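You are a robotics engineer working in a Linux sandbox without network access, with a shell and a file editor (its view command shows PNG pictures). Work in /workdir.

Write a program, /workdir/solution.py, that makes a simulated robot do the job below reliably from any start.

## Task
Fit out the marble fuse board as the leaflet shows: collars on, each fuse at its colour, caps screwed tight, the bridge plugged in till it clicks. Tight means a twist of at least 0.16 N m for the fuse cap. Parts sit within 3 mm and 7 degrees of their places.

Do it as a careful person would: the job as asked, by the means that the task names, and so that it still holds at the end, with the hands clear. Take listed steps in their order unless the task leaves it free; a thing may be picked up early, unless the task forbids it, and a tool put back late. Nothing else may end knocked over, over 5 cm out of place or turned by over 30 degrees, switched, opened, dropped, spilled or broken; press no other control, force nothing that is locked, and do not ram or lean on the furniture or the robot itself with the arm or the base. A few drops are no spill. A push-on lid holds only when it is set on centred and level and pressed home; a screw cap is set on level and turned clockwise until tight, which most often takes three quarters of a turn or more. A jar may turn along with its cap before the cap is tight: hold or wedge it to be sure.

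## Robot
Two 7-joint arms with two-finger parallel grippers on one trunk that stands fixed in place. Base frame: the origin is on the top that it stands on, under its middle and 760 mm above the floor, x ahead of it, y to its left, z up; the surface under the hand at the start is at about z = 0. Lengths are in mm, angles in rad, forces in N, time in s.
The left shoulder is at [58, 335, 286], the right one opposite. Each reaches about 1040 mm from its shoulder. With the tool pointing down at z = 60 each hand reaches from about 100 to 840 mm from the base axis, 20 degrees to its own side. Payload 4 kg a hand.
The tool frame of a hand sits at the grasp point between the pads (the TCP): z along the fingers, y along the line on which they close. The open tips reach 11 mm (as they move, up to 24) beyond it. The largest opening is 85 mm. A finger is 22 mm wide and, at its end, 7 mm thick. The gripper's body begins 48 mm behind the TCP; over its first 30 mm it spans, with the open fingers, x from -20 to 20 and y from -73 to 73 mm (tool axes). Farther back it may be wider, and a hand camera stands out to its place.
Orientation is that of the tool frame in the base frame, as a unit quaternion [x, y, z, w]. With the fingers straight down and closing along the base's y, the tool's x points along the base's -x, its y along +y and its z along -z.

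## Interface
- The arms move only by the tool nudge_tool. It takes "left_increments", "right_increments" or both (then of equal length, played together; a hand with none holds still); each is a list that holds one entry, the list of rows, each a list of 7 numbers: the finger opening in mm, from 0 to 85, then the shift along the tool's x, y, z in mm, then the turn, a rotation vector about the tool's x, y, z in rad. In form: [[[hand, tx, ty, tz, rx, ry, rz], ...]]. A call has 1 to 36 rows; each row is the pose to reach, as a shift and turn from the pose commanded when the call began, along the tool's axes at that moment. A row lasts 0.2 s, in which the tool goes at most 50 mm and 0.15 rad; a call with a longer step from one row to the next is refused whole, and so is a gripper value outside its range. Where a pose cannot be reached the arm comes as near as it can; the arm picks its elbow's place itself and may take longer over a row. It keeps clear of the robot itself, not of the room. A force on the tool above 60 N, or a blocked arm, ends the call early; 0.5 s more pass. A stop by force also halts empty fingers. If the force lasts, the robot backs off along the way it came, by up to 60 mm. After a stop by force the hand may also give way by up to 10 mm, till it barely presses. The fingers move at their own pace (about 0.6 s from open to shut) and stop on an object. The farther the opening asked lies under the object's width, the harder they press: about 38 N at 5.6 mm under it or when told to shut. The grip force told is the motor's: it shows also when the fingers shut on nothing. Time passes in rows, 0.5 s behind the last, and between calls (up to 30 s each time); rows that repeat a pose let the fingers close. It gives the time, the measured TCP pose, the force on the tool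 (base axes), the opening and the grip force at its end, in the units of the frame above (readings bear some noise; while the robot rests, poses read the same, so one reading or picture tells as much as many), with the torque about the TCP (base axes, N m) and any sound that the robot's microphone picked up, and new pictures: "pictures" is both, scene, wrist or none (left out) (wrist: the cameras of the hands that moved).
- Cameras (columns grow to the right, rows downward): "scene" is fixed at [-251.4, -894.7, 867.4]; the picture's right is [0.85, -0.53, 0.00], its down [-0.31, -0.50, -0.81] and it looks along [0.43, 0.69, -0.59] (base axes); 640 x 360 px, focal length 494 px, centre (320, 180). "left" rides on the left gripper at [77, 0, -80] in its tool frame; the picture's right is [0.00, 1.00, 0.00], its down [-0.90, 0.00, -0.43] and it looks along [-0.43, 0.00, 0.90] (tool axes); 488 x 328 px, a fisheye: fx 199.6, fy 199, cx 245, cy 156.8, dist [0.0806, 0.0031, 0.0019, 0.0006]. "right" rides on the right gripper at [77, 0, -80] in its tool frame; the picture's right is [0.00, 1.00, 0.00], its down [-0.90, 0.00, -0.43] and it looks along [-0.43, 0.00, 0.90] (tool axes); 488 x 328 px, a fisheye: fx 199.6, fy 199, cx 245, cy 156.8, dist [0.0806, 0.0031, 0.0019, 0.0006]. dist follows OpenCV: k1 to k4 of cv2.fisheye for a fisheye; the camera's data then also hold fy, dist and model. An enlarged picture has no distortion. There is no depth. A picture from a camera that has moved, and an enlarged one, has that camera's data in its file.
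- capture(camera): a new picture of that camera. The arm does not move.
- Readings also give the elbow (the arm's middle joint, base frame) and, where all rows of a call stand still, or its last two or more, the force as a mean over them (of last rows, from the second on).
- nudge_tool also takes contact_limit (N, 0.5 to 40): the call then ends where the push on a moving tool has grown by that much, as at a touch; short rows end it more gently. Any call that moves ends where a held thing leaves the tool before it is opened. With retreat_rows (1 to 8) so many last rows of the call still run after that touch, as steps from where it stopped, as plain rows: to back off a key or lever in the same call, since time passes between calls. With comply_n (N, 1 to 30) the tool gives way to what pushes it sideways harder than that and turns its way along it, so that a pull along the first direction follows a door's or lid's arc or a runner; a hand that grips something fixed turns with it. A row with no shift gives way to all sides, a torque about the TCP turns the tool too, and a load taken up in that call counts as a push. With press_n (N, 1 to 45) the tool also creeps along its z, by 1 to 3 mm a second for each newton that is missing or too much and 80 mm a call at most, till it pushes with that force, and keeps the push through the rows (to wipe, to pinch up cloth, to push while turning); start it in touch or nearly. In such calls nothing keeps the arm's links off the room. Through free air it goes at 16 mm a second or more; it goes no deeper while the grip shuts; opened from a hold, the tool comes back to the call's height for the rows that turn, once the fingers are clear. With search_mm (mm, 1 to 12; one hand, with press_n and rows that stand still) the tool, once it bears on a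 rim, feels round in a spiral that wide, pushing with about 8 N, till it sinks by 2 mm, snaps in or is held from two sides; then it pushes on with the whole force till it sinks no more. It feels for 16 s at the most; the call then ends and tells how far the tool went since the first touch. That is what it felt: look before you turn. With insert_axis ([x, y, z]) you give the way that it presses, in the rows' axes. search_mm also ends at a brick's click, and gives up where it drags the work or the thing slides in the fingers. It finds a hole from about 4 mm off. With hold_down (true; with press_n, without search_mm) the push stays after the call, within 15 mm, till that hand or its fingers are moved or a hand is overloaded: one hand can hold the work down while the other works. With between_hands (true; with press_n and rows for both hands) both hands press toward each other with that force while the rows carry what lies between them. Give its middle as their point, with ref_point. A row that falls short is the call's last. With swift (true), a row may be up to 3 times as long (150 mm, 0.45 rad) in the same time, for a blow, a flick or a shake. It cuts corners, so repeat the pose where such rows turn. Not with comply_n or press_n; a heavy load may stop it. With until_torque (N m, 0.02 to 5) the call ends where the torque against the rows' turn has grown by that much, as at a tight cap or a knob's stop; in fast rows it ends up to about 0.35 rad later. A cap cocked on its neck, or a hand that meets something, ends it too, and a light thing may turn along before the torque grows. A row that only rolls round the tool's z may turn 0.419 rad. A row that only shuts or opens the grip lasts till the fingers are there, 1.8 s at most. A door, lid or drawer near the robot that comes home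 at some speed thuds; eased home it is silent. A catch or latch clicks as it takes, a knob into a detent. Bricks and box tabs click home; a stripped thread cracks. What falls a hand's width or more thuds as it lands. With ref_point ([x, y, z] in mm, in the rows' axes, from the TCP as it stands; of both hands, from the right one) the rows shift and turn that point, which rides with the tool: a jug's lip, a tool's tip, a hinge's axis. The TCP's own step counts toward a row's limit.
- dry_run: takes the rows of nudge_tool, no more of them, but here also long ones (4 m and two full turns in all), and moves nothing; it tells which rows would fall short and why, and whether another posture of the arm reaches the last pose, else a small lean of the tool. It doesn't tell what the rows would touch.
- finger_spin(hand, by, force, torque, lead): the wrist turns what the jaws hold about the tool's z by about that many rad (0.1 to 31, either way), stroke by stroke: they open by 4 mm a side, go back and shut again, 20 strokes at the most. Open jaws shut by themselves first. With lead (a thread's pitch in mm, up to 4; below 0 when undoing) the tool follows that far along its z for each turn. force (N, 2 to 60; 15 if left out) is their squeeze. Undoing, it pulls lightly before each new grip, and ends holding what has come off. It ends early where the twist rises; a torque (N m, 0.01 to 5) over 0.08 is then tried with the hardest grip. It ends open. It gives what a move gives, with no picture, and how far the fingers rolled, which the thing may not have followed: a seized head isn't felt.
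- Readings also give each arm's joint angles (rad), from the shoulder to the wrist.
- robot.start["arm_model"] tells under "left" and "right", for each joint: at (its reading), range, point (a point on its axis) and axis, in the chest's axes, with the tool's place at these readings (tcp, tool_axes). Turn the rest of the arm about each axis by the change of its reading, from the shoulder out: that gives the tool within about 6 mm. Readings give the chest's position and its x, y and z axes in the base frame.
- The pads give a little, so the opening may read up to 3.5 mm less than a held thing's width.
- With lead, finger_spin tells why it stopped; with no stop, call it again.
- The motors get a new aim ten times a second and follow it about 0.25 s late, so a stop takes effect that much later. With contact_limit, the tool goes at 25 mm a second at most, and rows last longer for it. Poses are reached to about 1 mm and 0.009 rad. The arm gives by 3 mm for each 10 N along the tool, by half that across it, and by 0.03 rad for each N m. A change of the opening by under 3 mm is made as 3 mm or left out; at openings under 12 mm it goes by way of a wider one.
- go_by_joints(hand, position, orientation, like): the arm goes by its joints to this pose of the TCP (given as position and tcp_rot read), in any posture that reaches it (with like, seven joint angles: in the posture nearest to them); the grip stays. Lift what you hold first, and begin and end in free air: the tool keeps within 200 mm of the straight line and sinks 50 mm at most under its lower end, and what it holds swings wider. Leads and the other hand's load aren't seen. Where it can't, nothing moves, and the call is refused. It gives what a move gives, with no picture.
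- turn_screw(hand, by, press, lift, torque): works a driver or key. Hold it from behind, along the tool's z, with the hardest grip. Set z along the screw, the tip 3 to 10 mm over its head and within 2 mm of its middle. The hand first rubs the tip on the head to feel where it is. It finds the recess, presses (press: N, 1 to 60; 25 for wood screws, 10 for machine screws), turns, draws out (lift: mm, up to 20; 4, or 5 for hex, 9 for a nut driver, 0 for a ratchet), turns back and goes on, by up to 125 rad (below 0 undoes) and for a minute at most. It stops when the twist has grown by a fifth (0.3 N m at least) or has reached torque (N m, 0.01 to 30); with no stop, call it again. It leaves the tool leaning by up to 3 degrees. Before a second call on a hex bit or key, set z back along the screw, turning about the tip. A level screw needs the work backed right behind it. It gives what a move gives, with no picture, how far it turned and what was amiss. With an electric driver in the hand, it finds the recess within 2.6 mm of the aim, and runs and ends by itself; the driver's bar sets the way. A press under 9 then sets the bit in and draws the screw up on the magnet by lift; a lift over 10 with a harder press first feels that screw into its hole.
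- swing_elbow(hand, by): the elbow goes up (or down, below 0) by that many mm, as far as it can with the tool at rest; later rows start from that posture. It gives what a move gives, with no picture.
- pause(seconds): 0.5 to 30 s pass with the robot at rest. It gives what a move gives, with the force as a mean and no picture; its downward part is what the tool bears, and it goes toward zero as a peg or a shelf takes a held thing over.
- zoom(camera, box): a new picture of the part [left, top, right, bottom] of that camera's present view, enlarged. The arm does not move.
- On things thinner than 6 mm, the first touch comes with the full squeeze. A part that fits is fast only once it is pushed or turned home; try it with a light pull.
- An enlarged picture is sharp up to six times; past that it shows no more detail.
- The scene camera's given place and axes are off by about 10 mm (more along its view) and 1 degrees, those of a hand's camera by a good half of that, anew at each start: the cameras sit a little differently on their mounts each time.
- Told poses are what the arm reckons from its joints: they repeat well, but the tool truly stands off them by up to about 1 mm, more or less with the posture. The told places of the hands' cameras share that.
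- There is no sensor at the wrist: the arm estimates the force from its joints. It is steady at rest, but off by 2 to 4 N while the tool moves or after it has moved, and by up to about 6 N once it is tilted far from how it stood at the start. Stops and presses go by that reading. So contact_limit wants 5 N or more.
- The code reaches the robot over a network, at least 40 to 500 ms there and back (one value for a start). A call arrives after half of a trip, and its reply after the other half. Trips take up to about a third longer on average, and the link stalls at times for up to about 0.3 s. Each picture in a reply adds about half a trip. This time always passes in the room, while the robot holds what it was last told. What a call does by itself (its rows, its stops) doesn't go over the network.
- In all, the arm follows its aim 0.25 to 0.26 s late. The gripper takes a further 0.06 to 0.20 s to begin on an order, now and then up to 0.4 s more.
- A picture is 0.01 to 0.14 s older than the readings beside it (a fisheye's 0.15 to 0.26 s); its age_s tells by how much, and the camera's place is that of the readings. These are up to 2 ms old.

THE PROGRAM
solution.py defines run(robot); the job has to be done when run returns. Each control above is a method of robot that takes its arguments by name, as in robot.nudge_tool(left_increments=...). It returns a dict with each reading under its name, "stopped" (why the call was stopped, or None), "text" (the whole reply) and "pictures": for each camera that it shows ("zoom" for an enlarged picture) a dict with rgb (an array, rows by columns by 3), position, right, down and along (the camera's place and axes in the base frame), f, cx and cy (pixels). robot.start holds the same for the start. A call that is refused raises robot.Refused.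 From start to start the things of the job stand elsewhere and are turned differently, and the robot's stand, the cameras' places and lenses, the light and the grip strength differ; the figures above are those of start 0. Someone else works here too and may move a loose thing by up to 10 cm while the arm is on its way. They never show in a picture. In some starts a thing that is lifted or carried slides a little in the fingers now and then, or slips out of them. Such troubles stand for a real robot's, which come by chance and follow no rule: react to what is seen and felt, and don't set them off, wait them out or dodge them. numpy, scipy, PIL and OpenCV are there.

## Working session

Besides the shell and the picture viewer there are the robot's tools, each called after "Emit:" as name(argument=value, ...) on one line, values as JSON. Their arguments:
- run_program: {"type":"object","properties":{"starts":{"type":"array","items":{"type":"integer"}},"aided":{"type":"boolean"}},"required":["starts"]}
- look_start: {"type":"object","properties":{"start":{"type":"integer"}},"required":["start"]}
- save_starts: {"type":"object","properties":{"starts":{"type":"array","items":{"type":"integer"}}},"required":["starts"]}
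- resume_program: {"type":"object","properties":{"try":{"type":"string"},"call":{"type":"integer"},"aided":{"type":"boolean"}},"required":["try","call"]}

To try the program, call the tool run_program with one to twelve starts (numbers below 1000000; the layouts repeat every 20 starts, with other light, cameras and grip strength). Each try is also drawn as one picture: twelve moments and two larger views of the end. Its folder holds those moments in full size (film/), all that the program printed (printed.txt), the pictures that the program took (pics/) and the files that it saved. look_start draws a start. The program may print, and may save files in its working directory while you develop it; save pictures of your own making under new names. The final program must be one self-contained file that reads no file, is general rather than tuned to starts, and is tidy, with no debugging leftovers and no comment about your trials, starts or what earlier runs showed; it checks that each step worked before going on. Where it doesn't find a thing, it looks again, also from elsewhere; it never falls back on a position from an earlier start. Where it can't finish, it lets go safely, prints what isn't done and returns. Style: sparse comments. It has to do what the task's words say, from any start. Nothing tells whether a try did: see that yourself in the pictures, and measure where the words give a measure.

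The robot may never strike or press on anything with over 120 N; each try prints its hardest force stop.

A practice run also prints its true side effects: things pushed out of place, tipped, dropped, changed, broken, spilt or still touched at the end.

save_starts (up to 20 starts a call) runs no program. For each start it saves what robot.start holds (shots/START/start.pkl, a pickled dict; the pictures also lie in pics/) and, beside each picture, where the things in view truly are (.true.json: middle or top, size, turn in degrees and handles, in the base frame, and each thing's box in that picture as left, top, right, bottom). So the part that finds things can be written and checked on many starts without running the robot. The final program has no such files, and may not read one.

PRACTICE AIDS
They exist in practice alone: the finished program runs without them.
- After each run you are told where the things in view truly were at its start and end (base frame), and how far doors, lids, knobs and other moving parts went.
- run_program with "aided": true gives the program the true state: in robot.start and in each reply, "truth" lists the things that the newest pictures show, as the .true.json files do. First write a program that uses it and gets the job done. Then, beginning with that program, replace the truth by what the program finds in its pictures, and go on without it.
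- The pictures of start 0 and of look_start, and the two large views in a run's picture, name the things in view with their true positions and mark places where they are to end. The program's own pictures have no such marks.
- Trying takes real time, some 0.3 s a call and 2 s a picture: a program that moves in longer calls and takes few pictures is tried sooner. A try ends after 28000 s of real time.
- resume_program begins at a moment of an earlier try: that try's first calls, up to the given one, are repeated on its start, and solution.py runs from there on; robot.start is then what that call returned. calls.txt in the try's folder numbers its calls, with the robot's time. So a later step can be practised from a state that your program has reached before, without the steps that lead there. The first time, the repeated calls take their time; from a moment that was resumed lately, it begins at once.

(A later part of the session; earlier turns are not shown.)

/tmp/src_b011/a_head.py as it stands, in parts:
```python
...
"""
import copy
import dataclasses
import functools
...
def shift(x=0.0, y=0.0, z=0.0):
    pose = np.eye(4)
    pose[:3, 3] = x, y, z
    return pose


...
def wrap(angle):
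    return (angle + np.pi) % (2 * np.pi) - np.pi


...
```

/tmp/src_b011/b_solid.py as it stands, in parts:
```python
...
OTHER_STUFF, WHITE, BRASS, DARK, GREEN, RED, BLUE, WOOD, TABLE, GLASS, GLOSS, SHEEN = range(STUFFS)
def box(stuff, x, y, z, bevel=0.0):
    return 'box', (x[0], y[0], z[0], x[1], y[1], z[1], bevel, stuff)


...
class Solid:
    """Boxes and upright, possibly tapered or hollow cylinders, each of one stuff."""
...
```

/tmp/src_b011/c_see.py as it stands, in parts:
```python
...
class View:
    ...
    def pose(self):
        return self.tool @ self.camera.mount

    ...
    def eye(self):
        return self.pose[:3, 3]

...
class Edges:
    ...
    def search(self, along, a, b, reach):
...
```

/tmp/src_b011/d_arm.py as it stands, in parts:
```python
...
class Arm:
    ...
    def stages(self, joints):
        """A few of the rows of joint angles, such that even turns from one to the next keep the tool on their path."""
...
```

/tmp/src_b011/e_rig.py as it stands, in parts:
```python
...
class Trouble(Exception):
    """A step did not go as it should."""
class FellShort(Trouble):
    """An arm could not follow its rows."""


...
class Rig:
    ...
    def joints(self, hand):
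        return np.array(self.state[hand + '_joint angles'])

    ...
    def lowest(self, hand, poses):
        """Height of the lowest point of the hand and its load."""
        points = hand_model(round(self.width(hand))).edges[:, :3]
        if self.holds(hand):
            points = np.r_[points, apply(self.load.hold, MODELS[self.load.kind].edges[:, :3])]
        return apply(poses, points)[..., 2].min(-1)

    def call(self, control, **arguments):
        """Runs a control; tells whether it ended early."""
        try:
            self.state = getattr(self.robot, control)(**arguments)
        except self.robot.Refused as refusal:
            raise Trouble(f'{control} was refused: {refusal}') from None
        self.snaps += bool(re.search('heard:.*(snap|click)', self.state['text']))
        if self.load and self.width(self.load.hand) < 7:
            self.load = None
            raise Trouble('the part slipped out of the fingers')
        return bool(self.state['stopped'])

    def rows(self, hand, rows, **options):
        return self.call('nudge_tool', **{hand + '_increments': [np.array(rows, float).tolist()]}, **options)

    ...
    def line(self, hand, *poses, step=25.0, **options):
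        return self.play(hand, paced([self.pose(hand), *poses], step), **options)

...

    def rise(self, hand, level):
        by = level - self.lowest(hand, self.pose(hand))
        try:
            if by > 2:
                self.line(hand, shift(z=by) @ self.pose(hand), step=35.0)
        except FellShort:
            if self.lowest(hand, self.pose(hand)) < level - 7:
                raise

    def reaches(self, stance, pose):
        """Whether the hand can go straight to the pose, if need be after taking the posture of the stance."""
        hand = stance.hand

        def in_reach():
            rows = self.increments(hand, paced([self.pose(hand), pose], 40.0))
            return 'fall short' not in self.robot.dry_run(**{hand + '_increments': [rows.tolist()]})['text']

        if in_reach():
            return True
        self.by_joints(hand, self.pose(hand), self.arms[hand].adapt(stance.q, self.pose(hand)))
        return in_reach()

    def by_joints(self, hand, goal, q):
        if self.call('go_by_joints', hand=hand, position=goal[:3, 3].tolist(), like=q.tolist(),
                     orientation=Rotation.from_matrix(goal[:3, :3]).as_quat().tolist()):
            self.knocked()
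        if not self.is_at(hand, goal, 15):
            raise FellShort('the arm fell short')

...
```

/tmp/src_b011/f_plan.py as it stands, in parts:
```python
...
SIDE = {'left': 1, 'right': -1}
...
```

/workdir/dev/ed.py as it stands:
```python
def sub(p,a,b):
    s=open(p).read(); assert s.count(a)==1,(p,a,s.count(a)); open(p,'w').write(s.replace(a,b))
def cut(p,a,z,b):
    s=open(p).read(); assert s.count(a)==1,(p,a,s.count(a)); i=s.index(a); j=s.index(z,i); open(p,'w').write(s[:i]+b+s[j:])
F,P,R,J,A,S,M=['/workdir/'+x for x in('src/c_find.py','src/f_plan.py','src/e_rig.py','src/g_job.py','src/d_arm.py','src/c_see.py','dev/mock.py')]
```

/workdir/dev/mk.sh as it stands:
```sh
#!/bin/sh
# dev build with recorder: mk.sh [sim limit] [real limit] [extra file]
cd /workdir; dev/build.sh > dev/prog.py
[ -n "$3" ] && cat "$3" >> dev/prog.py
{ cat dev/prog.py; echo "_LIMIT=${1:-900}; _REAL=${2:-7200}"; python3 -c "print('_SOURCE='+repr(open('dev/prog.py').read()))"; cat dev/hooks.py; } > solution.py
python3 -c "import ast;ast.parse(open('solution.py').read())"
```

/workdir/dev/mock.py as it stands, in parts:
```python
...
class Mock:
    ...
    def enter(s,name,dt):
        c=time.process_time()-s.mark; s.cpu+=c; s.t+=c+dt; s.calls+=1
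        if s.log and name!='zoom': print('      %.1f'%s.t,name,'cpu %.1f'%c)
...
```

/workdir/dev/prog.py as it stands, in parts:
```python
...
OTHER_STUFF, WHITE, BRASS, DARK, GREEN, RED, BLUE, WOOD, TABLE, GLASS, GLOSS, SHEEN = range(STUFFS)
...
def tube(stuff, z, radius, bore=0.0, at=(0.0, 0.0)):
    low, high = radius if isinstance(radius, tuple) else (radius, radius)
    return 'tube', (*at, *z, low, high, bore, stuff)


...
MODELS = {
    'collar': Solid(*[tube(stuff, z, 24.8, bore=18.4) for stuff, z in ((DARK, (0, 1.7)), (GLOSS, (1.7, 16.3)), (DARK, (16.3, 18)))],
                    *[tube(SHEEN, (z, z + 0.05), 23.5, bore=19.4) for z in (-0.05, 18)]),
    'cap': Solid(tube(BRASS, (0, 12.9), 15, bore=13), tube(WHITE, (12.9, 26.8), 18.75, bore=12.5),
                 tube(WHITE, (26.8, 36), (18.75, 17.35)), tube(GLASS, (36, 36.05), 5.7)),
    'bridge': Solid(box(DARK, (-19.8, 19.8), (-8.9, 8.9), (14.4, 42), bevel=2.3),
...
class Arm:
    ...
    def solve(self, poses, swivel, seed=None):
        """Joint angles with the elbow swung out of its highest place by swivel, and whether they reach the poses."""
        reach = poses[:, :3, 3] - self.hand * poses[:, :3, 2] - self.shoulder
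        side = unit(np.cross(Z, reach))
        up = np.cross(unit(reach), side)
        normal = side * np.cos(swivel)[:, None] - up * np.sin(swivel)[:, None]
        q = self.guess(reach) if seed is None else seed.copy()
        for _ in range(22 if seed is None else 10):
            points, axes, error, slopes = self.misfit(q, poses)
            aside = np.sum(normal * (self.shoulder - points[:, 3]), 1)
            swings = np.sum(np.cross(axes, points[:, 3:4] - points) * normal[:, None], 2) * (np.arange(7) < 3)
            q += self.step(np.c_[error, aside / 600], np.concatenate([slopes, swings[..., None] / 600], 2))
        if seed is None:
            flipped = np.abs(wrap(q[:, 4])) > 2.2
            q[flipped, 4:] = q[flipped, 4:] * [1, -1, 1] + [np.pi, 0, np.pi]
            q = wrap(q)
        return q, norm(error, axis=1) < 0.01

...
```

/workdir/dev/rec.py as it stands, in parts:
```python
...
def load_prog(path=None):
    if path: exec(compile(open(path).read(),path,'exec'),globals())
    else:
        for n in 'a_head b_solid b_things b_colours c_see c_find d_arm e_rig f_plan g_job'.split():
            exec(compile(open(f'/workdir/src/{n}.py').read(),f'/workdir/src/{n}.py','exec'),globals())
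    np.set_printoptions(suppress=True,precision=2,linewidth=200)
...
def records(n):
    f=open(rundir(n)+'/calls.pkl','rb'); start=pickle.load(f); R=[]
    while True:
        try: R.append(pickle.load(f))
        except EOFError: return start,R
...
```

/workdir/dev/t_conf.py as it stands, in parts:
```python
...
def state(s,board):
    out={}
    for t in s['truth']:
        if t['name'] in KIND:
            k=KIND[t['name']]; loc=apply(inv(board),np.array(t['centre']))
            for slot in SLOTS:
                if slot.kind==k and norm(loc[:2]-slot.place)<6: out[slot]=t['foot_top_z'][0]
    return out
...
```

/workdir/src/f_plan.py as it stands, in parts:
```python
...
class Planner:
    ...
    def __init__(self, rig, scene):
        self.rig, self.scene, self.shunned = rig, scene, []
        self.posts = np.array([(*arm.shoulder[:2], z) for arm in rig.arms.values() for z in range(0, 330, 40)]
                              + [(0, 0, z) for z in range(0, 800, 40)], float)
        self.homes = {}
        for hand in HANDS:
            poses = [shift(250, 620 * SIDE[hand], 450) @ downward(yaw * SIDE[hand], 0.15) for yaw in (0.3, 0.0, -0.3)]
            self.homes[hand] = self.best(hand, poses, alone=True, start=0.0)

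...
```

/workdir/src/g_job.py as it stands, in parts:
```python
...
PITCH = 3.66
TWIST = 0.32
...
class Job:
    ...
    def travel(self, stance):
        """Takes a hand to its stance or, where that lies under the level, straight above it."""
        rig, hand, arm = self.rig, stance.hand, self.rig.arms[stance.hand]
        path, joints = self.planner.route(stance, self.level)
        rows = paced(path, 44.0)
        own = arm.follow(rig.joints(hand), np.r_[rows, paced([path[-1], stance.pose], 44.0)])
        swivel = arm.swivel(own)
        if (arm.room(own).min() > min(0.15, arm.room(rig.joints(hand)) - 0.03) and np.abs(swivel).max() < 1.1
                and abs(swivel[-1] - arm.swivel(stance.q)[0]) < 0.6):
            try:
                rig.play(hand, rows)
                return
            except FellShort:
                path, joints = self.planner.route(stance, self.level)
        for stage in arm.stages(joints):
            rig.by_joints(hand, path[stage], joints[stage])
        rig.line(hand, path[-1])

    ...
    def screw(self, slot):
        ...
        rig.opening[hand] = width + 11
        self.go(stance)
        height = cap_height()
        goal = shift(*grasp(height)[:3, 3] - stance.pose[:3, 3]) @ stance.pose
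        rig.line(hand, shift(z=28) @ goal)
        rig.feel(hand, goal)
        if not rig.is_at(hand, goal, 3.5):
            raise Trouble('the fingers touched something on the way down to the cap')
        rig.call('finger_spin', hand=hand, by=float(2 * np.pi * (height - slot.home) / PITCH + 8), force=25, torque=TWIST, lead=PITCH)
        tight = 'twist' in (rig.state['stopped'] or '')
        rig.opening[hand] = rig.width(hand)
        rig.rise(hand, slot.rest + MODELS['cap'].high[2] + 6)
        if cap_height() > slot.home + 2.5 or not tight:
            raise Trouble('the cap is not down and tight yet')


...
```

```bash
cd /workdir; cat dev/mock.py
```

```text
import sys,os,json,pickle,time,copy
os.environ['OMP_NUM_THREADS']=os.environ['OPENBLAS_NUM_THREADS']='1'
for n in 'a_head b_solid b_things b_colours c_see c_find d_arm e_rig f_plan g_job'.split():
    exec(compile(open(f'/workdir/src/{n}.py').read(),f'/workdir/src/{n}.py','exec'))
np.set_printoptions(suppress=True,precision=2,linewidth=170)
KIND={'socket collar':'collar','fuse cap':'cap','two pin bridge':'bridge','green fuse':'green fuse','red fuse':'red fuse','blue fuse':'blue fuse'}
def tone(l,r,b):
    g=l-(r+b)/3; return (np.exp(np.array([g+r,g,g+b])/100)-12)/200*np.array([185.,172,158])
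RGB=np.array([tone(400,10,-10),tone(536,0,0),tone(480,24,-95),tone(365,12,-18),tone(484,-58,-47),tone(492,80,-21),tone(502,-42,46),tone(513,21,-36),tone(486,-24,-8),tone(470,0,0),tone(375,35,-70),tone(440,16,-14)])
def dense(solid):
    pts=[solid.edges[:,:3]]
    for x,y,z0,z1,r0,r1,_,_ in solid.tubes:
        for s in np.linspace(0,1,int((z1-z0)/3)+2):
            a=np.arange(36)*np.pi/18; r=r0+s*(r1-r0); pts.append(np.c_[x+r*np.cos(a),y+r*np.sin(a),0*a+z0+s*(z1-z0)])
    for b in solid.boxes:
        g=np.stack(np.meshgrid(*[np.linspace(b[k],b[k+3],7) for k in range(3)]),-1).reshape(-1,3); pts.append(g)
    return np.concatenate(pts)
DENSE={k:dense(s) for k,s in MODELS.items()}
_r=[unit(np.array(v,float)) for v in {p for b in((1,0,0),(1,1,0),(1,.41,0),(1,1,1)) for p in itertools.permutations(b)}]
SHOWN={MODELS['bridge']:Solid(*[box(DARK,(-17.5-2.3*a,17.5+2.3*a),(-6.6-2.3*b,6.6+2.3*b),(16.7-2.3*c,39.7+2.3*c)) for a,b,c in _r],*[tube(BRASS,(0.3,14.4),2.2,at=(x,0)) for x in(-9.5,9.5)],pitch=9)}
class Thing:
    def __init__(s,kind,pose): s.kind,s.pose,s.solid,s.by,s.slot,s.turned=kind,pose,MODELS[kind],{},None,0.
class Mock:
    class Refused(Exception): pass
    def __init__(s,layout,seed=0,slip=0.,mover=0.,shuffle=False,log=False,skip=0,stop=10):
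        s.rng=np.random.default_rng(seed*20+layout); s.slip,s.mover,s.log=slip,mover,log
        s.start=pickle.load(open(f'/workdir/shots/{layout}/start.pkl','rb')); th={}
        for c in ['scene','right','left']:
            for t in json.load(open(f'/workdir/shots/{layout}/pics/000_{c}.true.json'))['things']: th[t['name'],tuple(t['centre'])]=t
        by={k[0]:t for k,t in th.items()}; flat=lambda t,d=0:shift(*t['centre'][:2])@turn(Z*np.radians(t['yaw']+d))
        x0,y0=np.array(by['coffee mill crank']['centre'][:2])-(340,-254) if 'coffee mill crank' in by else by['fuse rack']['centre'][:2]
        s.board=flat(by['marble fuse board'])
        caps=np.mean([t['centre'] for k,t in th.items() if k[0]=='fuse cap'],0)
        s.plates=[(PLATES[0],flat(by['fuse rack'],90) if 'fuse rack' in by else shift(x0,y0)),(PLATES[1],flat(by['cap board'],90) if 'cap board' in by else shift(x0,y0-520))]
        L=flat(by['fuse board leaflet'],90) if 'fuse board leaflet' in by else shift(x0+320,-300)
        s.obst={'leaflet':(Solid(*[box(OTHER_STUFF,(-97+k*14,97),(-210,210),(k*33,k*33+34)) for k in range(8)],pitch=30),L),
            'mill':(Solid(box(OTHER_STUFF,(-70,70),(-40,100),(0,180)),box(OTHER_STUFF,(-25,25),(-40,40),(180,280)),pitch=30),shift(x0+340,y0-254)),
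            'nut':(Solid(box(OTHER_STUFF,(30,375),(-45,45),(0,25)),box(OTHER_STUFF,(230,375),(-45,45),(0,59)),box(OTHER_STUFF,(305,375),(-15,15),(0,305)),pitch=30),shift(x0,y0+158)),
            'crisper':(Solid(box(OTHER_STUFF,(-35,365),(216,416),(0,173)),pitch=30),shift(x0,y0))}
        s.parts=[]
        for k,t in th.items():
            if k[0] not in KIND: continue
            kind=KIND[k[0]]; so=MODELS[kind]; tilt=np.radians(t['tilt'])
            if kind!='collar' and 1<tilt<2: tilt=np.pi/2
            if kind=='collar': tilt=0
            p=Thing(kind,shift(*t['centre'])@turn(Z*np.radians(t['yaw']))@turn(X*tilt)@shift(0,0,-(so.high[2])/2)); s.parts.append(p)
            if kind=='collar' or tilt>.1: s.rest(p)
        assert len(s.parts)==10,len(s.parts)
        s.arms={h:Arm(s.start,h) for h in HANDS}; s.q={h:s.arms[h].at.copy() for h in HANDS}; s.w=dict.fromkeys(HANDS,85.); s.cmd={h:s.fk(h) for h in HANDS}
        s.mount={}
        for h in HANDS:
            T=shift(*s.start[h+'_position']); T[:3,:3]=Rotation.from_quat(s.start[h+'_tcp_rot']).as_matrix()
            s.mount[h]=inv(T)@camera_pose(s.start['pictures'][h])@nudged(np.eye(4),s.rng.normal(size=6)*[3.5,3.5,6,.006,.006,.003])
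        s.need=s.rng.uniform(20,44); s.t=0; s.calls=0; s.gaps={}; s.notes=[]; s.cpu=0; s.mark=time.process_time(); s.pics=0; s.moved=False
        s.skip,s.stop=skip,stop
        if shuffle:
            for p in s.parts:
                if p.slot is None and s.rng.random()<shuffle: s.toss(p,p.pose[:3,3],70)
    def note(s,*a):
        s.notes.append(' '.join(map(str,a))); print('   [mock %.0f]'%s.t,*a)
    def fk(s,h): return s.arms[h].forward(s.q[h][None])[2][0]
    def solids(s,but=()): return [(BOARD,s.board),*s.plates,*[(p.solid,p.pose) for p in s.parts if p not in but]]
    def rest(s,p):
        others=[(BOARD,s.board),*s.plates]; pts=apply(p.pose,DENSE[p.kind]); z=-pts[:,2].min()
        while clearance((pts+Z*(z+.3))[None],others)[0]<0.2: z+=1
        p.pose=shift(z=z)@p.pose
    def toss(s,p,at,far,keep=False):
        p.by={}; p.slot=None
        for k in range(400):
            xy=at[:2]+s.rng.normal(size=2)*(far*.5+k*.3); st=stances(p.kind); w=np.array([1/np.sum(np.abs(st[:,2,:3]-a[2,:3]).max(1)<.1) for a in st])
            if p.kind=='bridge': w*=np.where(np.abs(st[:,2,1])>.9,8,np.where(st[:,2,2]>.9,0,1))
            if 'fuse' in p.kind: w*=np.where(st[:,2,2]>.9,0,1)
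            pose=shift(*xy)@turn(Z*s.rng.uniform(0,7))@st[s.rng.choice(len(st),p=w/w.sum())] if not keep else shift(*(xy-p.pose[:2,3]))@p.pose
            pts=apply(pose,DENSE[p.kind]); sc=Scene([]); sc.board=s.board; sc.plates=s.plates; g=sc.ground(pts)
            if np.ptp(g) or g[0]>15 or not 150<xy[0]<440: continue
            z=g[0]-pts[:,2].min()
            if clearance((pts+Z*(z+5))[None],s.solids([p])+list(s.obst.values()))[0]>4.5: p.pose=shift(z=z)@pose; return
        raise RuntimeError('toss')
    def ik(s,h,T,q):
        a=s.arms[h]; q=q.copy()
        for _ in range(14):
            P,A,tool=a.forward(q[None]); e=np.r_[(T[:3,3]-tool[0,:3,3])/300,rotvec(T@inv(tool[0]))]
            if norm(e)<2e-4: return q,True
            J=np.c_[np.cross(A[0],tool[0,:3,3]-P[0])/300,A[0]].T; W=np.ones(7)
            for _ in range(2):
                d=W*(J.T@np.linalg.solve(J*W@J.T+1e-5*np.eye(6),e)); room=np.where(d>0,a.range[:,1]-q,q-a.range[:,0]); W=np.clip(room/.25,1e-4,1)**2
            q=np.clip(q+d/max(1,np.abs(d).max()/.2),*a.range.T)
        return q,norm(e)<.006
    def held(s,h): return [p for p in s.parts if h in p.by and p.slot is None]
    def floor(s,p):
        loc=inv(s.board)@p.pose
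        if loc[2,2]<.98: return None
        for slot in SLOTS:
            off=norm(loc[:2,3]-slot.place)
            if slot.kind.split()[-1]==p.kind.split()[-1] and off<8 and not any(o.slot is slot for o in s.parts):
                if 'fuse' in p.kind and slot.kind!=p.kind: continue
                good=off<{'collar':2,'cap':2,'bridge':-1}.get(p.kind,3.5)
                return slot,(slot.rest if good or loc[2,3]<{'collar':57,'cap':72,'bridge':37}.get(p.kind,34) else {'collar':58.3,'cap':73,'bridge':38}.get(p.kind,36)),off
    def touching(s,h):
        T=s.fk(h); pts=apply(T,hand_model(round(s.w[h])).edges[:,:3]); own=[p for p in s.parts if h in p.by]; o=OTHER[h]
        things=s.solids(own); hit=None
        if pts[:,2].min()<0: hit='table'
        for so,po in things:
            if norm(apply(po,so.middle)-T[:3,3])<so.radius+190 and pts[:,2].min()<apply(po,so.middle)[2]+min(so.radius,60):
                if so.distance(apply(inv(po),pts[(pts[:,2]<330)&(norm(pts-apply(po,so.middle),axis=1)<so.radius+2)])).min(initial=9)<-.2: hit='hand on %s'%([k for k,m in MODELS.items() if m is so] or ('board' if so is BOARD else 'plate')); L=apply(inv(po),pts); k=so.distance(L).argmin(); s.where=(L[k].round(),apply(inv(T),pts[k]).round(),T[2,:3].round(2))
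        bones=s.arms[h].bones(s.q[h][None])[0]
        for name,(so,po) in s.obst.items():
            g=min(so.distance(apply(inv(po),pts[::3])).min(),so.distance(apply(inv(po),bones[:16])).min()-45); s.gaps[name]=min(s.gaps.get(name,999),g)
            if g<0: hit=name
        To=s.fk(o); ob=s.arms[o].bones(s.q[o][None])[0]
        s.gaps['arms']=min(s.gaps.get('arms',999),least_gap(bones[None,:15],ob)[0]-90,least_gap(ob[None,:15],bones)[0]-90)
        s.gaps['post']=min(s.gaps.get('post',999),least_gap(pts[None],np.array([(x,y,z) for x,y in((60,330),(60,-330),(0,0)) for z in range(0,330,20)],float))[0]-48)
        if norm(To[:3,3]-T[:3,3])<330:
            g=hand_model(round(s.w[o])).distance(apply(inv(To),pts)).min(); s.gaps['hands']=min(s.gaps.get('hands',999),g)
            if g<0: hit='other hand'
        s.gaps['-swivel']=min(s.gaps.get('-swivel',0),-100*abs(s.arms[h].swivel(s.q[h])[0]))
        for p in s.held(h):
            f=s.floor(p); pp=apply(p.pose,DENSE[p.kind])
            if f:
                if p.pose[2,3]<f[1]-.1: hit='seat'
            elif clearance(pp[None],s.solids([p]))[0]<-.3 and p.pose[2,3]<=getattr(p,'lastz',-999)+1e-3 and not (getattr(p,'z0',None) is not None and norm(p.pose[:2,3]-p.z0[:2])<2.5 and p.pose[2,3]>p.z0[2]-.6): hit='load'
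            p.lastz=p.pose[2,3]
        return hit
    def carry(s,h):
        for p in s.held(h):
            if len(p.by)==1: p.pose=s.fk(h)@p.by[h]
    def jaws(s,h,want):
        T=s.fk(h); own=[p for p in s.parts if h in p.by]
        if own and want<=s.w[h]+.5: return
        for p in own:
            del p.by[h]
            if not p.by and p.slot is None:
                f=s.floor(p)
                if f and f[1]==f[0].rest and (p.kind!='bridge' or p.pose[2,3]<27):
                    p.slot=f[0]; p.pose=s.board@f[0].seat(f[1])
                    if s.log: s.note('seated',f[0].name,'off %.1f'%f[2])
                else:
                    low=clearance(apply(p.pose,DENSE[p.kind])[None],s.solids([p]))[0]; s.note('let go of',p.kind,'gap %.0f'%low,p.pose[:3,3].round())
                    if low>3 or abs(p.pose[2,:3]).max()<.97 or p.kind=='bridge' and p.pose[2,2]>.9 and p.pose[2,3]<11: s.toss(p,p.pose[:3,3],30)
            for o in p.by: p.by[o]=inv(s.fk(o))@p.pose
        if want<s.w[h]:
            for p in sorted(s.parts,key=lambda p:p.kind!='cap'):
                if norm(p.pose[:3,3]-T[:3,3])>110: continue
                loc=apply(inv(T)@p.pose,DENSE[p.kind]); tip=tip_reach(min(s.w[h],GRIPS[p.kind.split()[-1]][0][-1]))
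                loc=loc[(np.abs(loc[:,0])<11)&(loc[:,2]<tip)&(loc[:,2]>tip-37)&(np.abs(loc[:,1])<s.w[h]/2+1)]
                if len(loc)>3 and np.ptp(loc[:,1])>want:
                    hold=inv(T)@p.pose
                    if p.slot is None and not p.by:
                        c=shift(*apply(hold,p.solid.middle)); ax=hold[:3,np.abs(hold[1,:3]).argmax()] if p.kind=='bridge' else np.cross(np.cross(hold[:3,2],Y),hold[:3,2])
                        hold=shift(y=-c[1,3])@nudged(c,np.r_[0,0,0,np.cross(unit(ax)*np.sign(ax[1]),Y)])@hold; p.pose=T@hold
                    elif p.slot is not None and s.log: s.note('regrip off',apply(hold,p.solid.middle)[:2].round(1))
                    p.z0=p.pose[:3,3].copy(); p.lastz=-999; p.by[h]=hold; s.w[h]=float(np.ptp(loc[:,1])); return
        s.w[h]=want
    def reply(s,stopped=None,text=''):
        r={'stopped':stopped,'text':text,'t':s.t,'pictures':{}}
        for h in HANDS:
            T=s.fk(h); r.update({h+'_position':T[:3,3].round(1).tolist(),h+'_tcp_rot':Rotation.from_matrix(T[:3,:3]).as_quat().round(3).tolist(),h+'_joint angles':s.q[h].round(3).tolist(),h+'_width':s.w[h],h+'_force':[0,0,0],h+'_torque':[0,0,0]})
        s.mark=time.process_time(); return r
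    def enter(s,name,dt):
        c=time.process_time()-s.mark; s.cpu+=c; s.t+=c+dt; s.calls+=1
        if s.log and name!='zoom': print('      %.1f'%s.t,name,'cpu %.1f'%c)
    def nudge_tool(s,left_increments=None,right_increments=None,contact_limit=None,press_n=None,search_mm=None,insert_axis=None,until_torque=None):
        R={h:np.array(r[0]) for h,r in zip(HANDS,(left_increments,right_increments)) if r}; n=len(next(iter(R.values())))
        s.enter('nudge %s %d %s'%(list(R),n,contact_limit or press_n or ''),.7)
        paths={}
        for h,r in R.items():
            assert len(r)==n and 1<=n<=36 and r[:,0].min()>=0 and r[:,0].max()<=85
            P=np.array([np.eye(4)]+[shift(*x[1:4])@turn(x[4:]) for x in r]); far,ang=apart(P[:-1],P[1:]); d=np.diff(np.r_[np.zeros((1,6)),r[:,1:]],axis=0)
            if far.max()>50 or np.any(ang>np.where(np.abs(d[:,:5]).max(1)<1e-6,.419,.15)): raise s.Refused('step too long')
            paths[h]=s.cmd[h]@P
        if press_n:
            h=next(iter(R)); s.t+=4
            for p in s.held(h):
                f=s.floor(p)
                if f and search_mm and f[2]<search_mm+1:
                    goal=s.board@f[0].seat(f[0].rest); s.note('search',p.kind,'off %.1f'%f[2]); s.cmd[h]=shift(*(goal-p.pose)[:3,3])@s.fk(h); s.q[h]=s.ik(h,s.cmd[h],s.q[h])[0]; s.carry(h)
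                    return s.reply('it sank and bears again')
            br=[p for p in s.parts if p.kind=='bridge'][0]
            if (inv(s.board)@br.pose)[2,3]<27 and norm((inv(s.board)@br.pose)[:2,3]-PLUG)<3 and norm((s.fk(h)-br.pose)[:2,3])<25 and press_n>s.need and not getattr(br,'tight',0):
                br.tight=True; return s.reply(None,'heard: snap')
            return s.reply()
        text=''
        for k in range(n):
            for h in R:
                w0=s.w[h]; s.jaws(h,R[h][k,0]); a,b=paths[h][k],paths[h][k+1]; far,ang=apart(a,b)
                s.t+=(max(.2,far/25 if contact_limit else 0)+.4*(abs(w0-s.w[h])>2 and far<.01))/len(R)
                if far<1e-6 and ang<1e-6: continue
                m=int(np.ceil(max(far/(1. if contact_limit else 12),ang/.14)+1e-6)); d=inv(a)@b
                for j in range(1,m+1):
                    T=a@shift(*d[:3,3]*j/m)@turn(rotvec(d)*j/m); q0=s.q[h]; s.q[h],ok=s.ik(h,T,q0); s.carry(h); s.cmd[h]=T if ok else s.fk(h)
                    if not ok and not text: text='out of reach'; s.note('short',h,T[:3,3].round(),s.q[h])
                    for p in s.parts:
                        if h in p.by and p.slot is not None and p.kind=='cap':
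                            p.turned=min(18.85,p.turned+rotvec(d)[2]/m); p.pose=s.board@p.slot.seat(59-11*p.turned/18.85)
                            if d[2,3]<-3: s.note('PULLS CAP')
                    hit=s.touching(h)
                    if hit:
                        s.q[h]=q0; s.carry(h); s.cmd[h]=s.fk(h)
                        if contact_limit:
                            if hit!='seat': s.note('touch',hit,getattr(s,'where',''))
                            return s.reply('in row: the force on the tool changed by as much as was asked')
                        s.note('CRASH',h,hit,T[:3,3].round()); return s.reply('the force on the tool passed its limit')
                for p in s.held(h):
                    if len(p.by)==1 and far>15 and s.rng.random()<s.slip:
                        if s.rng.random()<.5:
                            s.note('slips out',p.kind); s.toss(p,p.pose[:3,3],60); s.w[h]=0.; s.cmd[h]=s.fk(h); return s.reply('the held thing left the tool')
                        p.by[h]=inv(s.fk(h))@shift(z=-s.rng.uniform(1,4))@s.fk(h)@nudged(shift(z=15),np.r_[0,0,0,0,s.rng.normal()*.1,0])@p.by[h]; s.note('slides',p.kind)
                if s.mover and not s.moved and not s.held(h) and far>15:
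                    near=[p for p in s.parts if p.slot is None and not p.by and norm(p.pose[:3,3]-s.fk(h)[:3,3])<130]
                    if near and s.rng.random()<s.mover: s.moved=True; p=min(near,key=lambda p:norm(p.pose[:3,3]-s.fk(h)[:3,3])); s.toss(p,p.pose[:3,3],100,True); s.note('moved',p.kind,p.pose[:3,3].round())
        return s.reply(None,text)
    def dry_run(s,left_increments=None,right_increments=None):
        s.enter('dry',.2); h='left' if left_increments else 'right'; q=s.q[h]; ok=True
        for x in np.array((left_increments or right_increments)[0]):
            q,o=s.ik(h,s.cmd[h]@shift(*x[1:4])@turn(x[4:]),q); ok&=o
        s.mark=time.process_time(); return {'text':'every row is in reach' if ok else 'hand would fall short'}
    def go_by_joints(s,hand,position,orientation,like):
        T=shift(*position); T[:3,:3]=Rotation.from_quat(orientation).as_matrix(); q,ok=s.ik(hand,T,np.array(like)); q0=s.q[hand]
        s.enter('joints',np.abs(q-q0).max()/.33+.7); s.jt=getattr(s,'jt',0)+np.abs(q-q0).max()/.33+.7; s.swings=getattr(s,'swings',0)+1
        if s.log: s.note('go_by_joints',hand,'%.2f'%np.abs(q-q0).max())
        u=np.linspace(0,1,12)[:,None]; P=s.arms[hand].forward(q0+u*(q-q0))[2][:,:3,3]
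        if not ok or norm(P-P[0]-u*(P[-1]-P[0]),axis=1).max()>200 or P[:,2].min()<min(P[0,2],P[-1,2])-50: s.note('refused joints',ok); s.mark=time.process_time(); raise s.Refused('no way')
        for u in np.linspace(0,1,int(np.abs(q-q0).max()/.05)+2):
            q1=s.q[hand]; s.q[hand]=q0+u*(q-q0); s.carry(hand); hit=s.touching(hand)
            if hit: s.note('CRASH joints',hit); s.q[hand]=q1; s.carry(hand); s.cmd[hand]=s.fk(hand); return s.reply('the arm was blocked')
        s.cmd[hand]=s.fk(hand); return s.reply()
    def finger_spin(s,hand,by,force,torque,lead):
        s.enter('spin',min(by,19)*5); s.jaws(hand,0); stop=None; q0=s.q[hand]; T=s.fk(hand); assert type(by) is float
        for a in np.linspace(-1.4,1.4,8):
            s.q[hand]=q0.copy(); s.q[hand][6]+=a+(-np.sign(q0[6])*1.4 if abs(q0[6])>1.5 else 0); hit=s.touching(hand)
            if hit and 'cap' not in hit: s.note('CRASH spin',hit)
        s.q[hand]=s.ik(hand,T@shift(z=min(by,19)*.58),q0)[0]; s.cmd[hand]=s.fk(hand)
        for p in s.parts:
            if hand in p.by and p.slot is not None:
                if p.turned+by>=18.85: stop='the twist at the wrist rose to the torque asked for'; p.tight=True
                p.turned=min(18.85,p.turned+by); p.pose=s.board@p.slot.seat(59-11*p.turned/18.85)
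        s.jaws(hand,56); return s.reply(stop)
    def zoom(s,camera,box):
        s.enter('zoom',.3); s.pics+=1; L=s.start['pictures'][camera]; b=np.array(box,float); assert b.min()>=0 and b[2]<=488 and b[3]<=328
        c=np.array([[b[0],(b[1]+b[3])/2],[b[2],(b[1]+b[3])/2],[(b[0]+b[2])/2,b[1]],[(b[0]+b[2])/2,b[3]]])-(L['cx'],L['cy']); r=norm(c,axis=1)/L['f']; t=r/(1+.08*r*r); u=unit(c)*np.tan(t)[:,None]
        lo,hi=u.min(0),u.max(0); f=488/(hi-lo).max(); cx,cy=244-(lo+hi)/2*f; N=330
        g=(np.stack(np.meshgrid(np.arange(N),np.arange(N)),-1).reshape(-1,2)+.5)*488/N; C=s.fk(camera)@s.mount[camera]
        rays=unit(np.c_[(g-(cx,cy))/f,np.ones(len(g))])@C[:3,:3].T
        things=[(SHOWN.get(a,a),b) for a,b in s.solids()]+[(hand_model(round(s.w[h])),s.fk(h)) for h in HANDS]+list(s.obst.values())
        far,stuff,which=cast_all(things,C[:3,3],rays); stuff[which<0]=TABLE; far=np.where(which<0,-C[2,3]/np.minimum(rays[:,2],-1e-3),far)
        P=(C[:3,3]+far[:,None]*rays).reshape(N,N,3); nz=np.abs(unit(np.cross(np.gradient(P,axis=0),np.gradient(P,axis=1)))[...,2])
        im=RGB[stuff].reshape(N,N,3)*(.72+.28*cv2.medianBlur(nz.astype(np.float32),3))[...,None]
        blk=((stuff==WOOD).reshape(N,N)&(P[...,2]>10.5)); im[blk]*=(1,.88,.8)
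        im=cv2.GaussianBlur(cv2.resize(im.astype(np.float32),(488,488)),(0,0),.7)+s.rng.normal(size=(488,488,3))*2
        im=np.clip(im,0,255).astype(np.uint8); s.mark=time.process_time()
        if s.log: cv2.imwrite('/workdir/pics/mock%03d.png'%s.pics,im[...,::-1])
        return {'pictures':{'zoom':dict(rgb=im,f=f,cx=cx,cy=cy)}}
    def report(s):
        ok=all(p.slot is not None and (p.kind not in('cap','bridge') or getattr(p,'tight',0)) for p in s.parts)
        print('RESULT',ok,'t %.0f cpu %.0f calls %d pics %d byjoints %d %.0fs'%(s.t,s.cpu,s.calls,s.pics,getattr(s,'swings',0),getattr(s,'jt',0)),{k:round(float(v)) for k,v in s.gaps.items()},flush=True)
def mockrun(m):
    global JOB
    JOB=j=Job(m); fill=j.fill
    def filled(slot):
        if m.skip<=SLOTS.index(slot)<m.stop: return fill(slot)
        j.done.append(slot)
        if SLOTS.index(slot)<m.skip:
            p=[p for p in m.parts if p.kind==slot.kind and p.slot is None][0]
            j.scene.loose=[l for l in j.scene.loose if norm(l.middle-apply(p.pose,p.solid.middle))>20]
            p.slot=slot; p.pose=m.board@slot.seat(slot.home); p.tight=True; j.scene.fitted[slot]=slot.kind,slot.seat(slot.home)
    j.fill=filled
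    j.run()
if __name__=='__main__':
    import faulthandler,signal; faulthandler.register(signal.SIGUSR1)
    opts=eval('dict(%s)'%(sys.argv[2] if len(sys.argv)>2 else ''))
    for layout in eval(sys.argv[1]):
        print('=== layout',layout,flush=True); m=Mock(layout,**opts)
        try: mockrun(m)
        except Exception:
            import traceback; traceback.print_exc(file=sys.stdout)
        m.report()
```

```bash
cd /workdir; python3 - <<'E'
exec(open('/workdir/dev/rec.py').read().split("if __name__")[0]); load_prog()
for n in (202,209,213):
    start,R=records(n)
    for k,rec in enumerate(R):
        if rec[0]=='finger_spin':
            r=rec[2]
            print(n,k,rec[1], r['stopped'], [l for l in r['text'].split('\n') if re.search('roll|stroke|twist',l)], r[rec[1]['hand']+'_position'], r[rec[1]['hand']+'_width'])
    for k,rec in enumerate(R):
        if isinstance(rec[2],str): print(n,k,rec[0],rec[2])
E
```

```text
202 191 {'hand': 'right', 'by': 26.19365387561655, 'force': 25, 'torque': 0.32, 'lead': 3.66} None ['fingers rolled: 16.755', 'strokes: 6'] [283.5, -44.1, 88.8] 56.3
202 200 {'hand': 'right', 'by': 9.734180923889962, 'force': 25, 'torque': 0.32, 'lead': 3.66} the twist at the wrist rose to the torque asked for ['fingers rolled: 2.042', 'strokes: 3', 'stopped: the twist at the wrist rose to the torque asked for'] [283.5, -44.0, 87.0] 56.0
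202 228 {'hand': 'right', 'by': 24.705180614440305, 'force': 25, 'torque': 0.32, 'lead': 3.66} None ['fingers rolled: 17.977', 'strokes: 6'] [295.4, 22.8, 86.0] 54.8
202 236 {'hand': 'right', 'by': 10.106247282312118, 'force': 25, 'torque': 0.32, 'lead': 3.66} the twist at the wrist rose to the torque asked for ['fingers rolled: 0.716', 'strokes: 2', 'stopped: the twist at the wrist rose to the torque asked for'] [295.1, 23.3, 87.2] 56.0
202 279 {'hand': 'left', 'by': 26.35069893441651, 'force': 25, 'torque': 0.32, 'lead': 3.66} None ['fingers rolled: 14.661', 'strokes: 6'] [307.0, 89.8, 89.5] 56.3
202 287 {'hand': 'left', 'by': 13.944597826174846, 'force': 25, 'torque': 0.32, 'lead': 3.66} the twist at the wrist rose to the torque asked for ['fingers rolled: 4.224', 'strokes: 4', 'stopped: the twist at the wrist rose to the torque asked for'] [306.9, 90.1, 87.9] 56.0
202 318 go_by_joints it found no way there; nothing moved
202 321 go_by_joints it found no way there; nothing moved
209 196 {'hand': 'right', 'by': 25.587169887390186, 'force': 25, 'torque': 0.32, 'lead': 3.66} None ['fingers rolled: 16.232', 'strokes: 6'] [326.0, -35.6, 87.9] 55.2
209 205 {'hand': 'right', 'by': 10.452477459410211, 'force': 25, 'torque': 0.32, 'lead': 3.66} the twist at the wrist rose to the torque asked for ['fingers rolled: 2.496', 'strokes: 3', 'stopped: the twist at the wrist rose to the torque asked for'] [325.8, -35.1, 86.8] 56.0
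209 231 {'hand': 'right', 'by': 26.88389026747963, 'force': 25, 'torque': 0.32, 'lead': 3.66} None ['fingers rolled: 17.977', 'strokes: 6'] [363.2, 21.3, 87.7] 56.0
209 242 {'hand': 'right', 'by': 9.223087363019435, 'force': 25, 'torque': 0.32, 'lead': 3.66} the twist at the wrist rose to the torque asked for ['fingers rolled: 0.716', 'strokes: 2', 'stopped: the twist at the wrist rose to the torque asked for'] [363.0, 21.6, 86.8] 54.9
209 283 {'hand': 'left', 'by': 26.76578047525894, 'force': 25, 'torque': 0.32, 'lead': 3.66} None ['fingers rolled: 13.788', 'strokes: 5'] [401.6, 77.6, 89.4] 56.8
209 291 {'hand': 'left', 'by': 12.965236265166244, 'force': 25, 'torque': 0.32, 'lead': 3.66} the twist at the wrist rose to the torque asked for ['fingers rolled: 4.957', 'strokes: 4', 'stopped: the twist at the wrist rose to the torque asked for'] [401.3, 78.0, 85.7] 55.7
213 213 {'hand': 'right', 'by': 26.88389026747963, 'force': 25, 'torque': 0.32, 'lead': 3.66} None ['fingers rolled: 16.406', 'strokes: 6'] [208.4, -23.9, 88.5] 55.1
213 222 {'hand': 'right', 'by': 10.217323928769375, 'force': 25, 'torque': 0.32, 'lead': 3.66} the twist at the wrist rose to the torque asked for ['fingers rolled: 2.356', 'strokes: 3', 'stopped: the twist at the wrist rose to the torque asked for'] [208.9, -23.6, 86.6] 54.7
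213 248 {'hand': 'right', 'by': 26.88389026747963, 'force': 25, 'torque': 0.32, 'lead': 3.66} None ['fingers rolled: 15.882', 'strokes: 6'] [277.1, -24.7, 90.4] 56.8
213 257 {'hand': 'right', 'by': 11.490424024295248, 'force': 25, 'torque': 0.32, 'lead': 3.66} the twist at the wrist rose to the torque asked for ['fingers rolled: 2.496', 'strokes: 3', 'stopped: the twist at the wrist rose to the torque asked for'] [277.1, -24.7, 87.2] 55.8
213 284 {'hand': 'right', 'by': 26.88389026747963, 'force': 25, 'torque': 0.32, 'lead': 3.66} None ['fingers rolled: 17.977', 'strokes: 6'] [345.2, -25.2, 88.5] 56.8
213 295 {'hand': 'right', 'by': 8.751632751064452, 'force': 25, 'torque': 0.32, 'lead': 3.66} the twist at the wrist rose to the torque asked for ['fingers rolled: 0.838', 'strokes: 2', 'stopped: the twist at the wrist rose to the torque asked for'] [344.9, -25.4, 87.1] 55.8
```

```bash
cd /workdir; python3 - <<'E'
exec(open('/workdir/dev/ed.py').read())
sub(J,"""        rig.call('finger_spin', hand=hand, by=float(2 * np.pi * (height - slot.home) / PITCH + 8), force=25, torque=TWIST, lead=PITCH)
        tight = 'twist' in (rig.state['stopped'] or '')
""","""        for by in (2 * np.pi * (height - slot.home) / PITCH + 7, 8):
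            if rig.call('finger_spin', hand=hand, by=float(by), force=25, torque=TWIST, lead=PITCH):
                break
        tight = 'twist' in (rig.state['stopped'] or '')
""")
cut(R,"    def rise(self","    def reaches","""    def rise(self, hand, level):
        for _ in range(2):
            by = level - self.lowest(hand, self.pose(hand))
            if by > 2:
                with contextlib.suppress(FellShort):
                    self.line(hand, shift(z=by) @ self.pose(hand), step=35.0)
        if self.lowest(hand, self.pose(hand)) < level - 7:
            raise FellShort('the arm cannot lift its hand')

""")
sub('/workdir/src/a_head.py',"import copy\n","import contextlib\nimport copy\n")
sub(R,"raise Trouble(f'{control} was refused","raise FellShort(f'{control} was refused")
sub(R,'"""An arm could not follow its rows."""','"""An arm could not go where it was sent."""')
sub(A,"""            flipped = np.abs(wrap(q[:, 4])) > 2.2
""","""            back = wrap(q[:, 5]) < 0
            flipped = back != (np.abs(wrap(q[:, 4] + np.pi * back)) > 2.6)
""")
sub(J,"""        for stage in arm.stages(joints):
            rig.by_joints(hand, path[stage], joints[stage])
""","""        stages = [0, *arm.stages(joints)]
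        for first, last in zip(stages, stages[1:]):
            try:
                rig.by_joints(hand, path[last], joints[last])
            except FellShort:
                rig.line(hand, *path[first + 1:last + 1], step=40.0)
""")
sub(P,"shift(250, 620 * SIDE[hand], 450)","shift(250, 570 * SIDE[hand], 450)")
sub(M,"""                if p.turned+by>=18.85""","""                by=min(by,16)
                if p.turned+by>=18.85""")
sub(M,"s.enter('spin',min(by,19)*5)","by=min(by,16.); s.enter('spin',min(by,19)*4)")
sub(M,"""            'crisper':""","""            'door':(Solid(box(OTHER_STUFF,(100,900),(-900,-840),(0,900)),box(OTHER_STUFF,(370,415),(-840,-775),(180,380)),pitch=60),np.eye(4)),
            'crisper':""")
E
python3 -c "
import pickle
s=pickle.load(open('/workdir/shots/0/start.pkl','rb')); print(s['arm_model']['left']['range'])"
(timeout 560 python3 -u dev/mock.py "[0,1]" > /tmp/m0.txt 2>&1 &) ; timeout 560 python3 -u dev/mock.py "[2,3]" > /tmp/m1.txt 2>&1; sleep 5; cat /tmp/m0.txt /tmp/m1.txt
```

```text
[[-3.05433, 3.05433], [-2.19911, 2.19911], [-3.05433, 3.05433], [0.03491, 2.53073], [-3.05433, 3.05433], [-2.04204, 2.04204], [-3.05433, 3.05433]]
=== layout 0
   [mock 152] search collar off 3.4
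   [mock 175] search collar off 3.5
   [mock 197] search collar off 3.3
   [mock 701] search bridge off 3.3
   [mock 717] touch hand on ['bridge'] (array([-10.,   3.,  41.]), array([-7.,  8., 25.]), array([ 0., -0., -1.]))
The fuse board is fitted out.
RESULT True t 732 cpu 50 calls 270 pics 72 byjoints 12 49s {'leaflet': 122, 'mill': 112, 'nut': 30, 'door': 135, 'crisper': 71, 'arms': 115, 'post': 42, '-swivel': -96, 'hands': 9}
=== layout 1
   [mock 142] search collar off 3.1
   [mock 166] search collar off 3.2
   [mock 189] search collar off 3.1
   [mock 693] search bridge off 3.4
The fuse board is fitted out.
RESULT True t 710 cpu 48 calls 267 pics 73 byjoints 14 46s {'leaflet': 116, 'mill': 107, 'nut': 33, 'door': 146, 'crisper': 33, 'arms': 100, 'post': 116, '-swivel': -76, 'hands': 9}
=== layout 2
   [mock 144] search collar off 3.9
   [mock 168] search collar off 3.7
   [mock 192] search collar off 4.1
   [mock 740] search bridge off 0.9
The fuse board is fitted out.
RESULT True t 754 cpu 60 calls 274 pics 71 byjoints 13 48s {'leaflet': 102, 'mill': 77, 'nut': 29, 'door': 161, 'crisper': 71, 'arms': 122, 'post': 19, '-swivel': -98, 'hands': 7}
=== layout 3
   [mock 123] search collar off 3.4
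   [mock 673] search bridge off 0.4
The fuse board is fitted out.
RESULT True t 687 cpu 47 calls 254 pics 70 byjoints 3 11s {'leaflet': 107, 'mill': 104, 'nut': 27, 'door': 131, 'crisper': 57, 'arms': 128, 'post': 116, '-swivel': -78, 'hands': 9}
```

```bash
cd /workdir; python3 - <<'E'
exec(open('/workdir/dev/ed.py').read())
sub(M,"class Thing:","SHOWN[MODELS['collar']]=Solid(*[tube(st, z, r, bore=18.7) for st, z, r in ((DARK,(0, 1.8), (23, 24.8)), (GLOSS,(1.8, 16.2), 24.8), (DARK,(16.2, 18), (24.8, 23)))])\nclass Thing:")
E
dev/mk.sh 1500 10000; tail -c 600 dev/prog.py; (nohup python3 -u dev/mock.py "list(range(4,20))" > /tmp/m2.txt 2>&1 &)
```

```text
:
            raise Trouble('the fingers touched something on the way down to the cap')
        for by in (2 * np.pi * (height - slot.home) / PITCH + 7, 8):
            if rig.call('finger_spin', hand=hand, by=float(by), force=25, torque=TWIST, lead=PITCH):
                break
        tight = 'twist' in (rig.state['stopped'] or '')
        rig.opening[hand] = rig.width(hand)
        rig.rise(hand, slot.rest + MODELS['cap'].high[2] + 6)
        if cap_height() > slot.home + 2.5 or not tight:
            raise Trouble('the cap is not down and tight yet')


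def run(robot):
    Job(robot).run()
```

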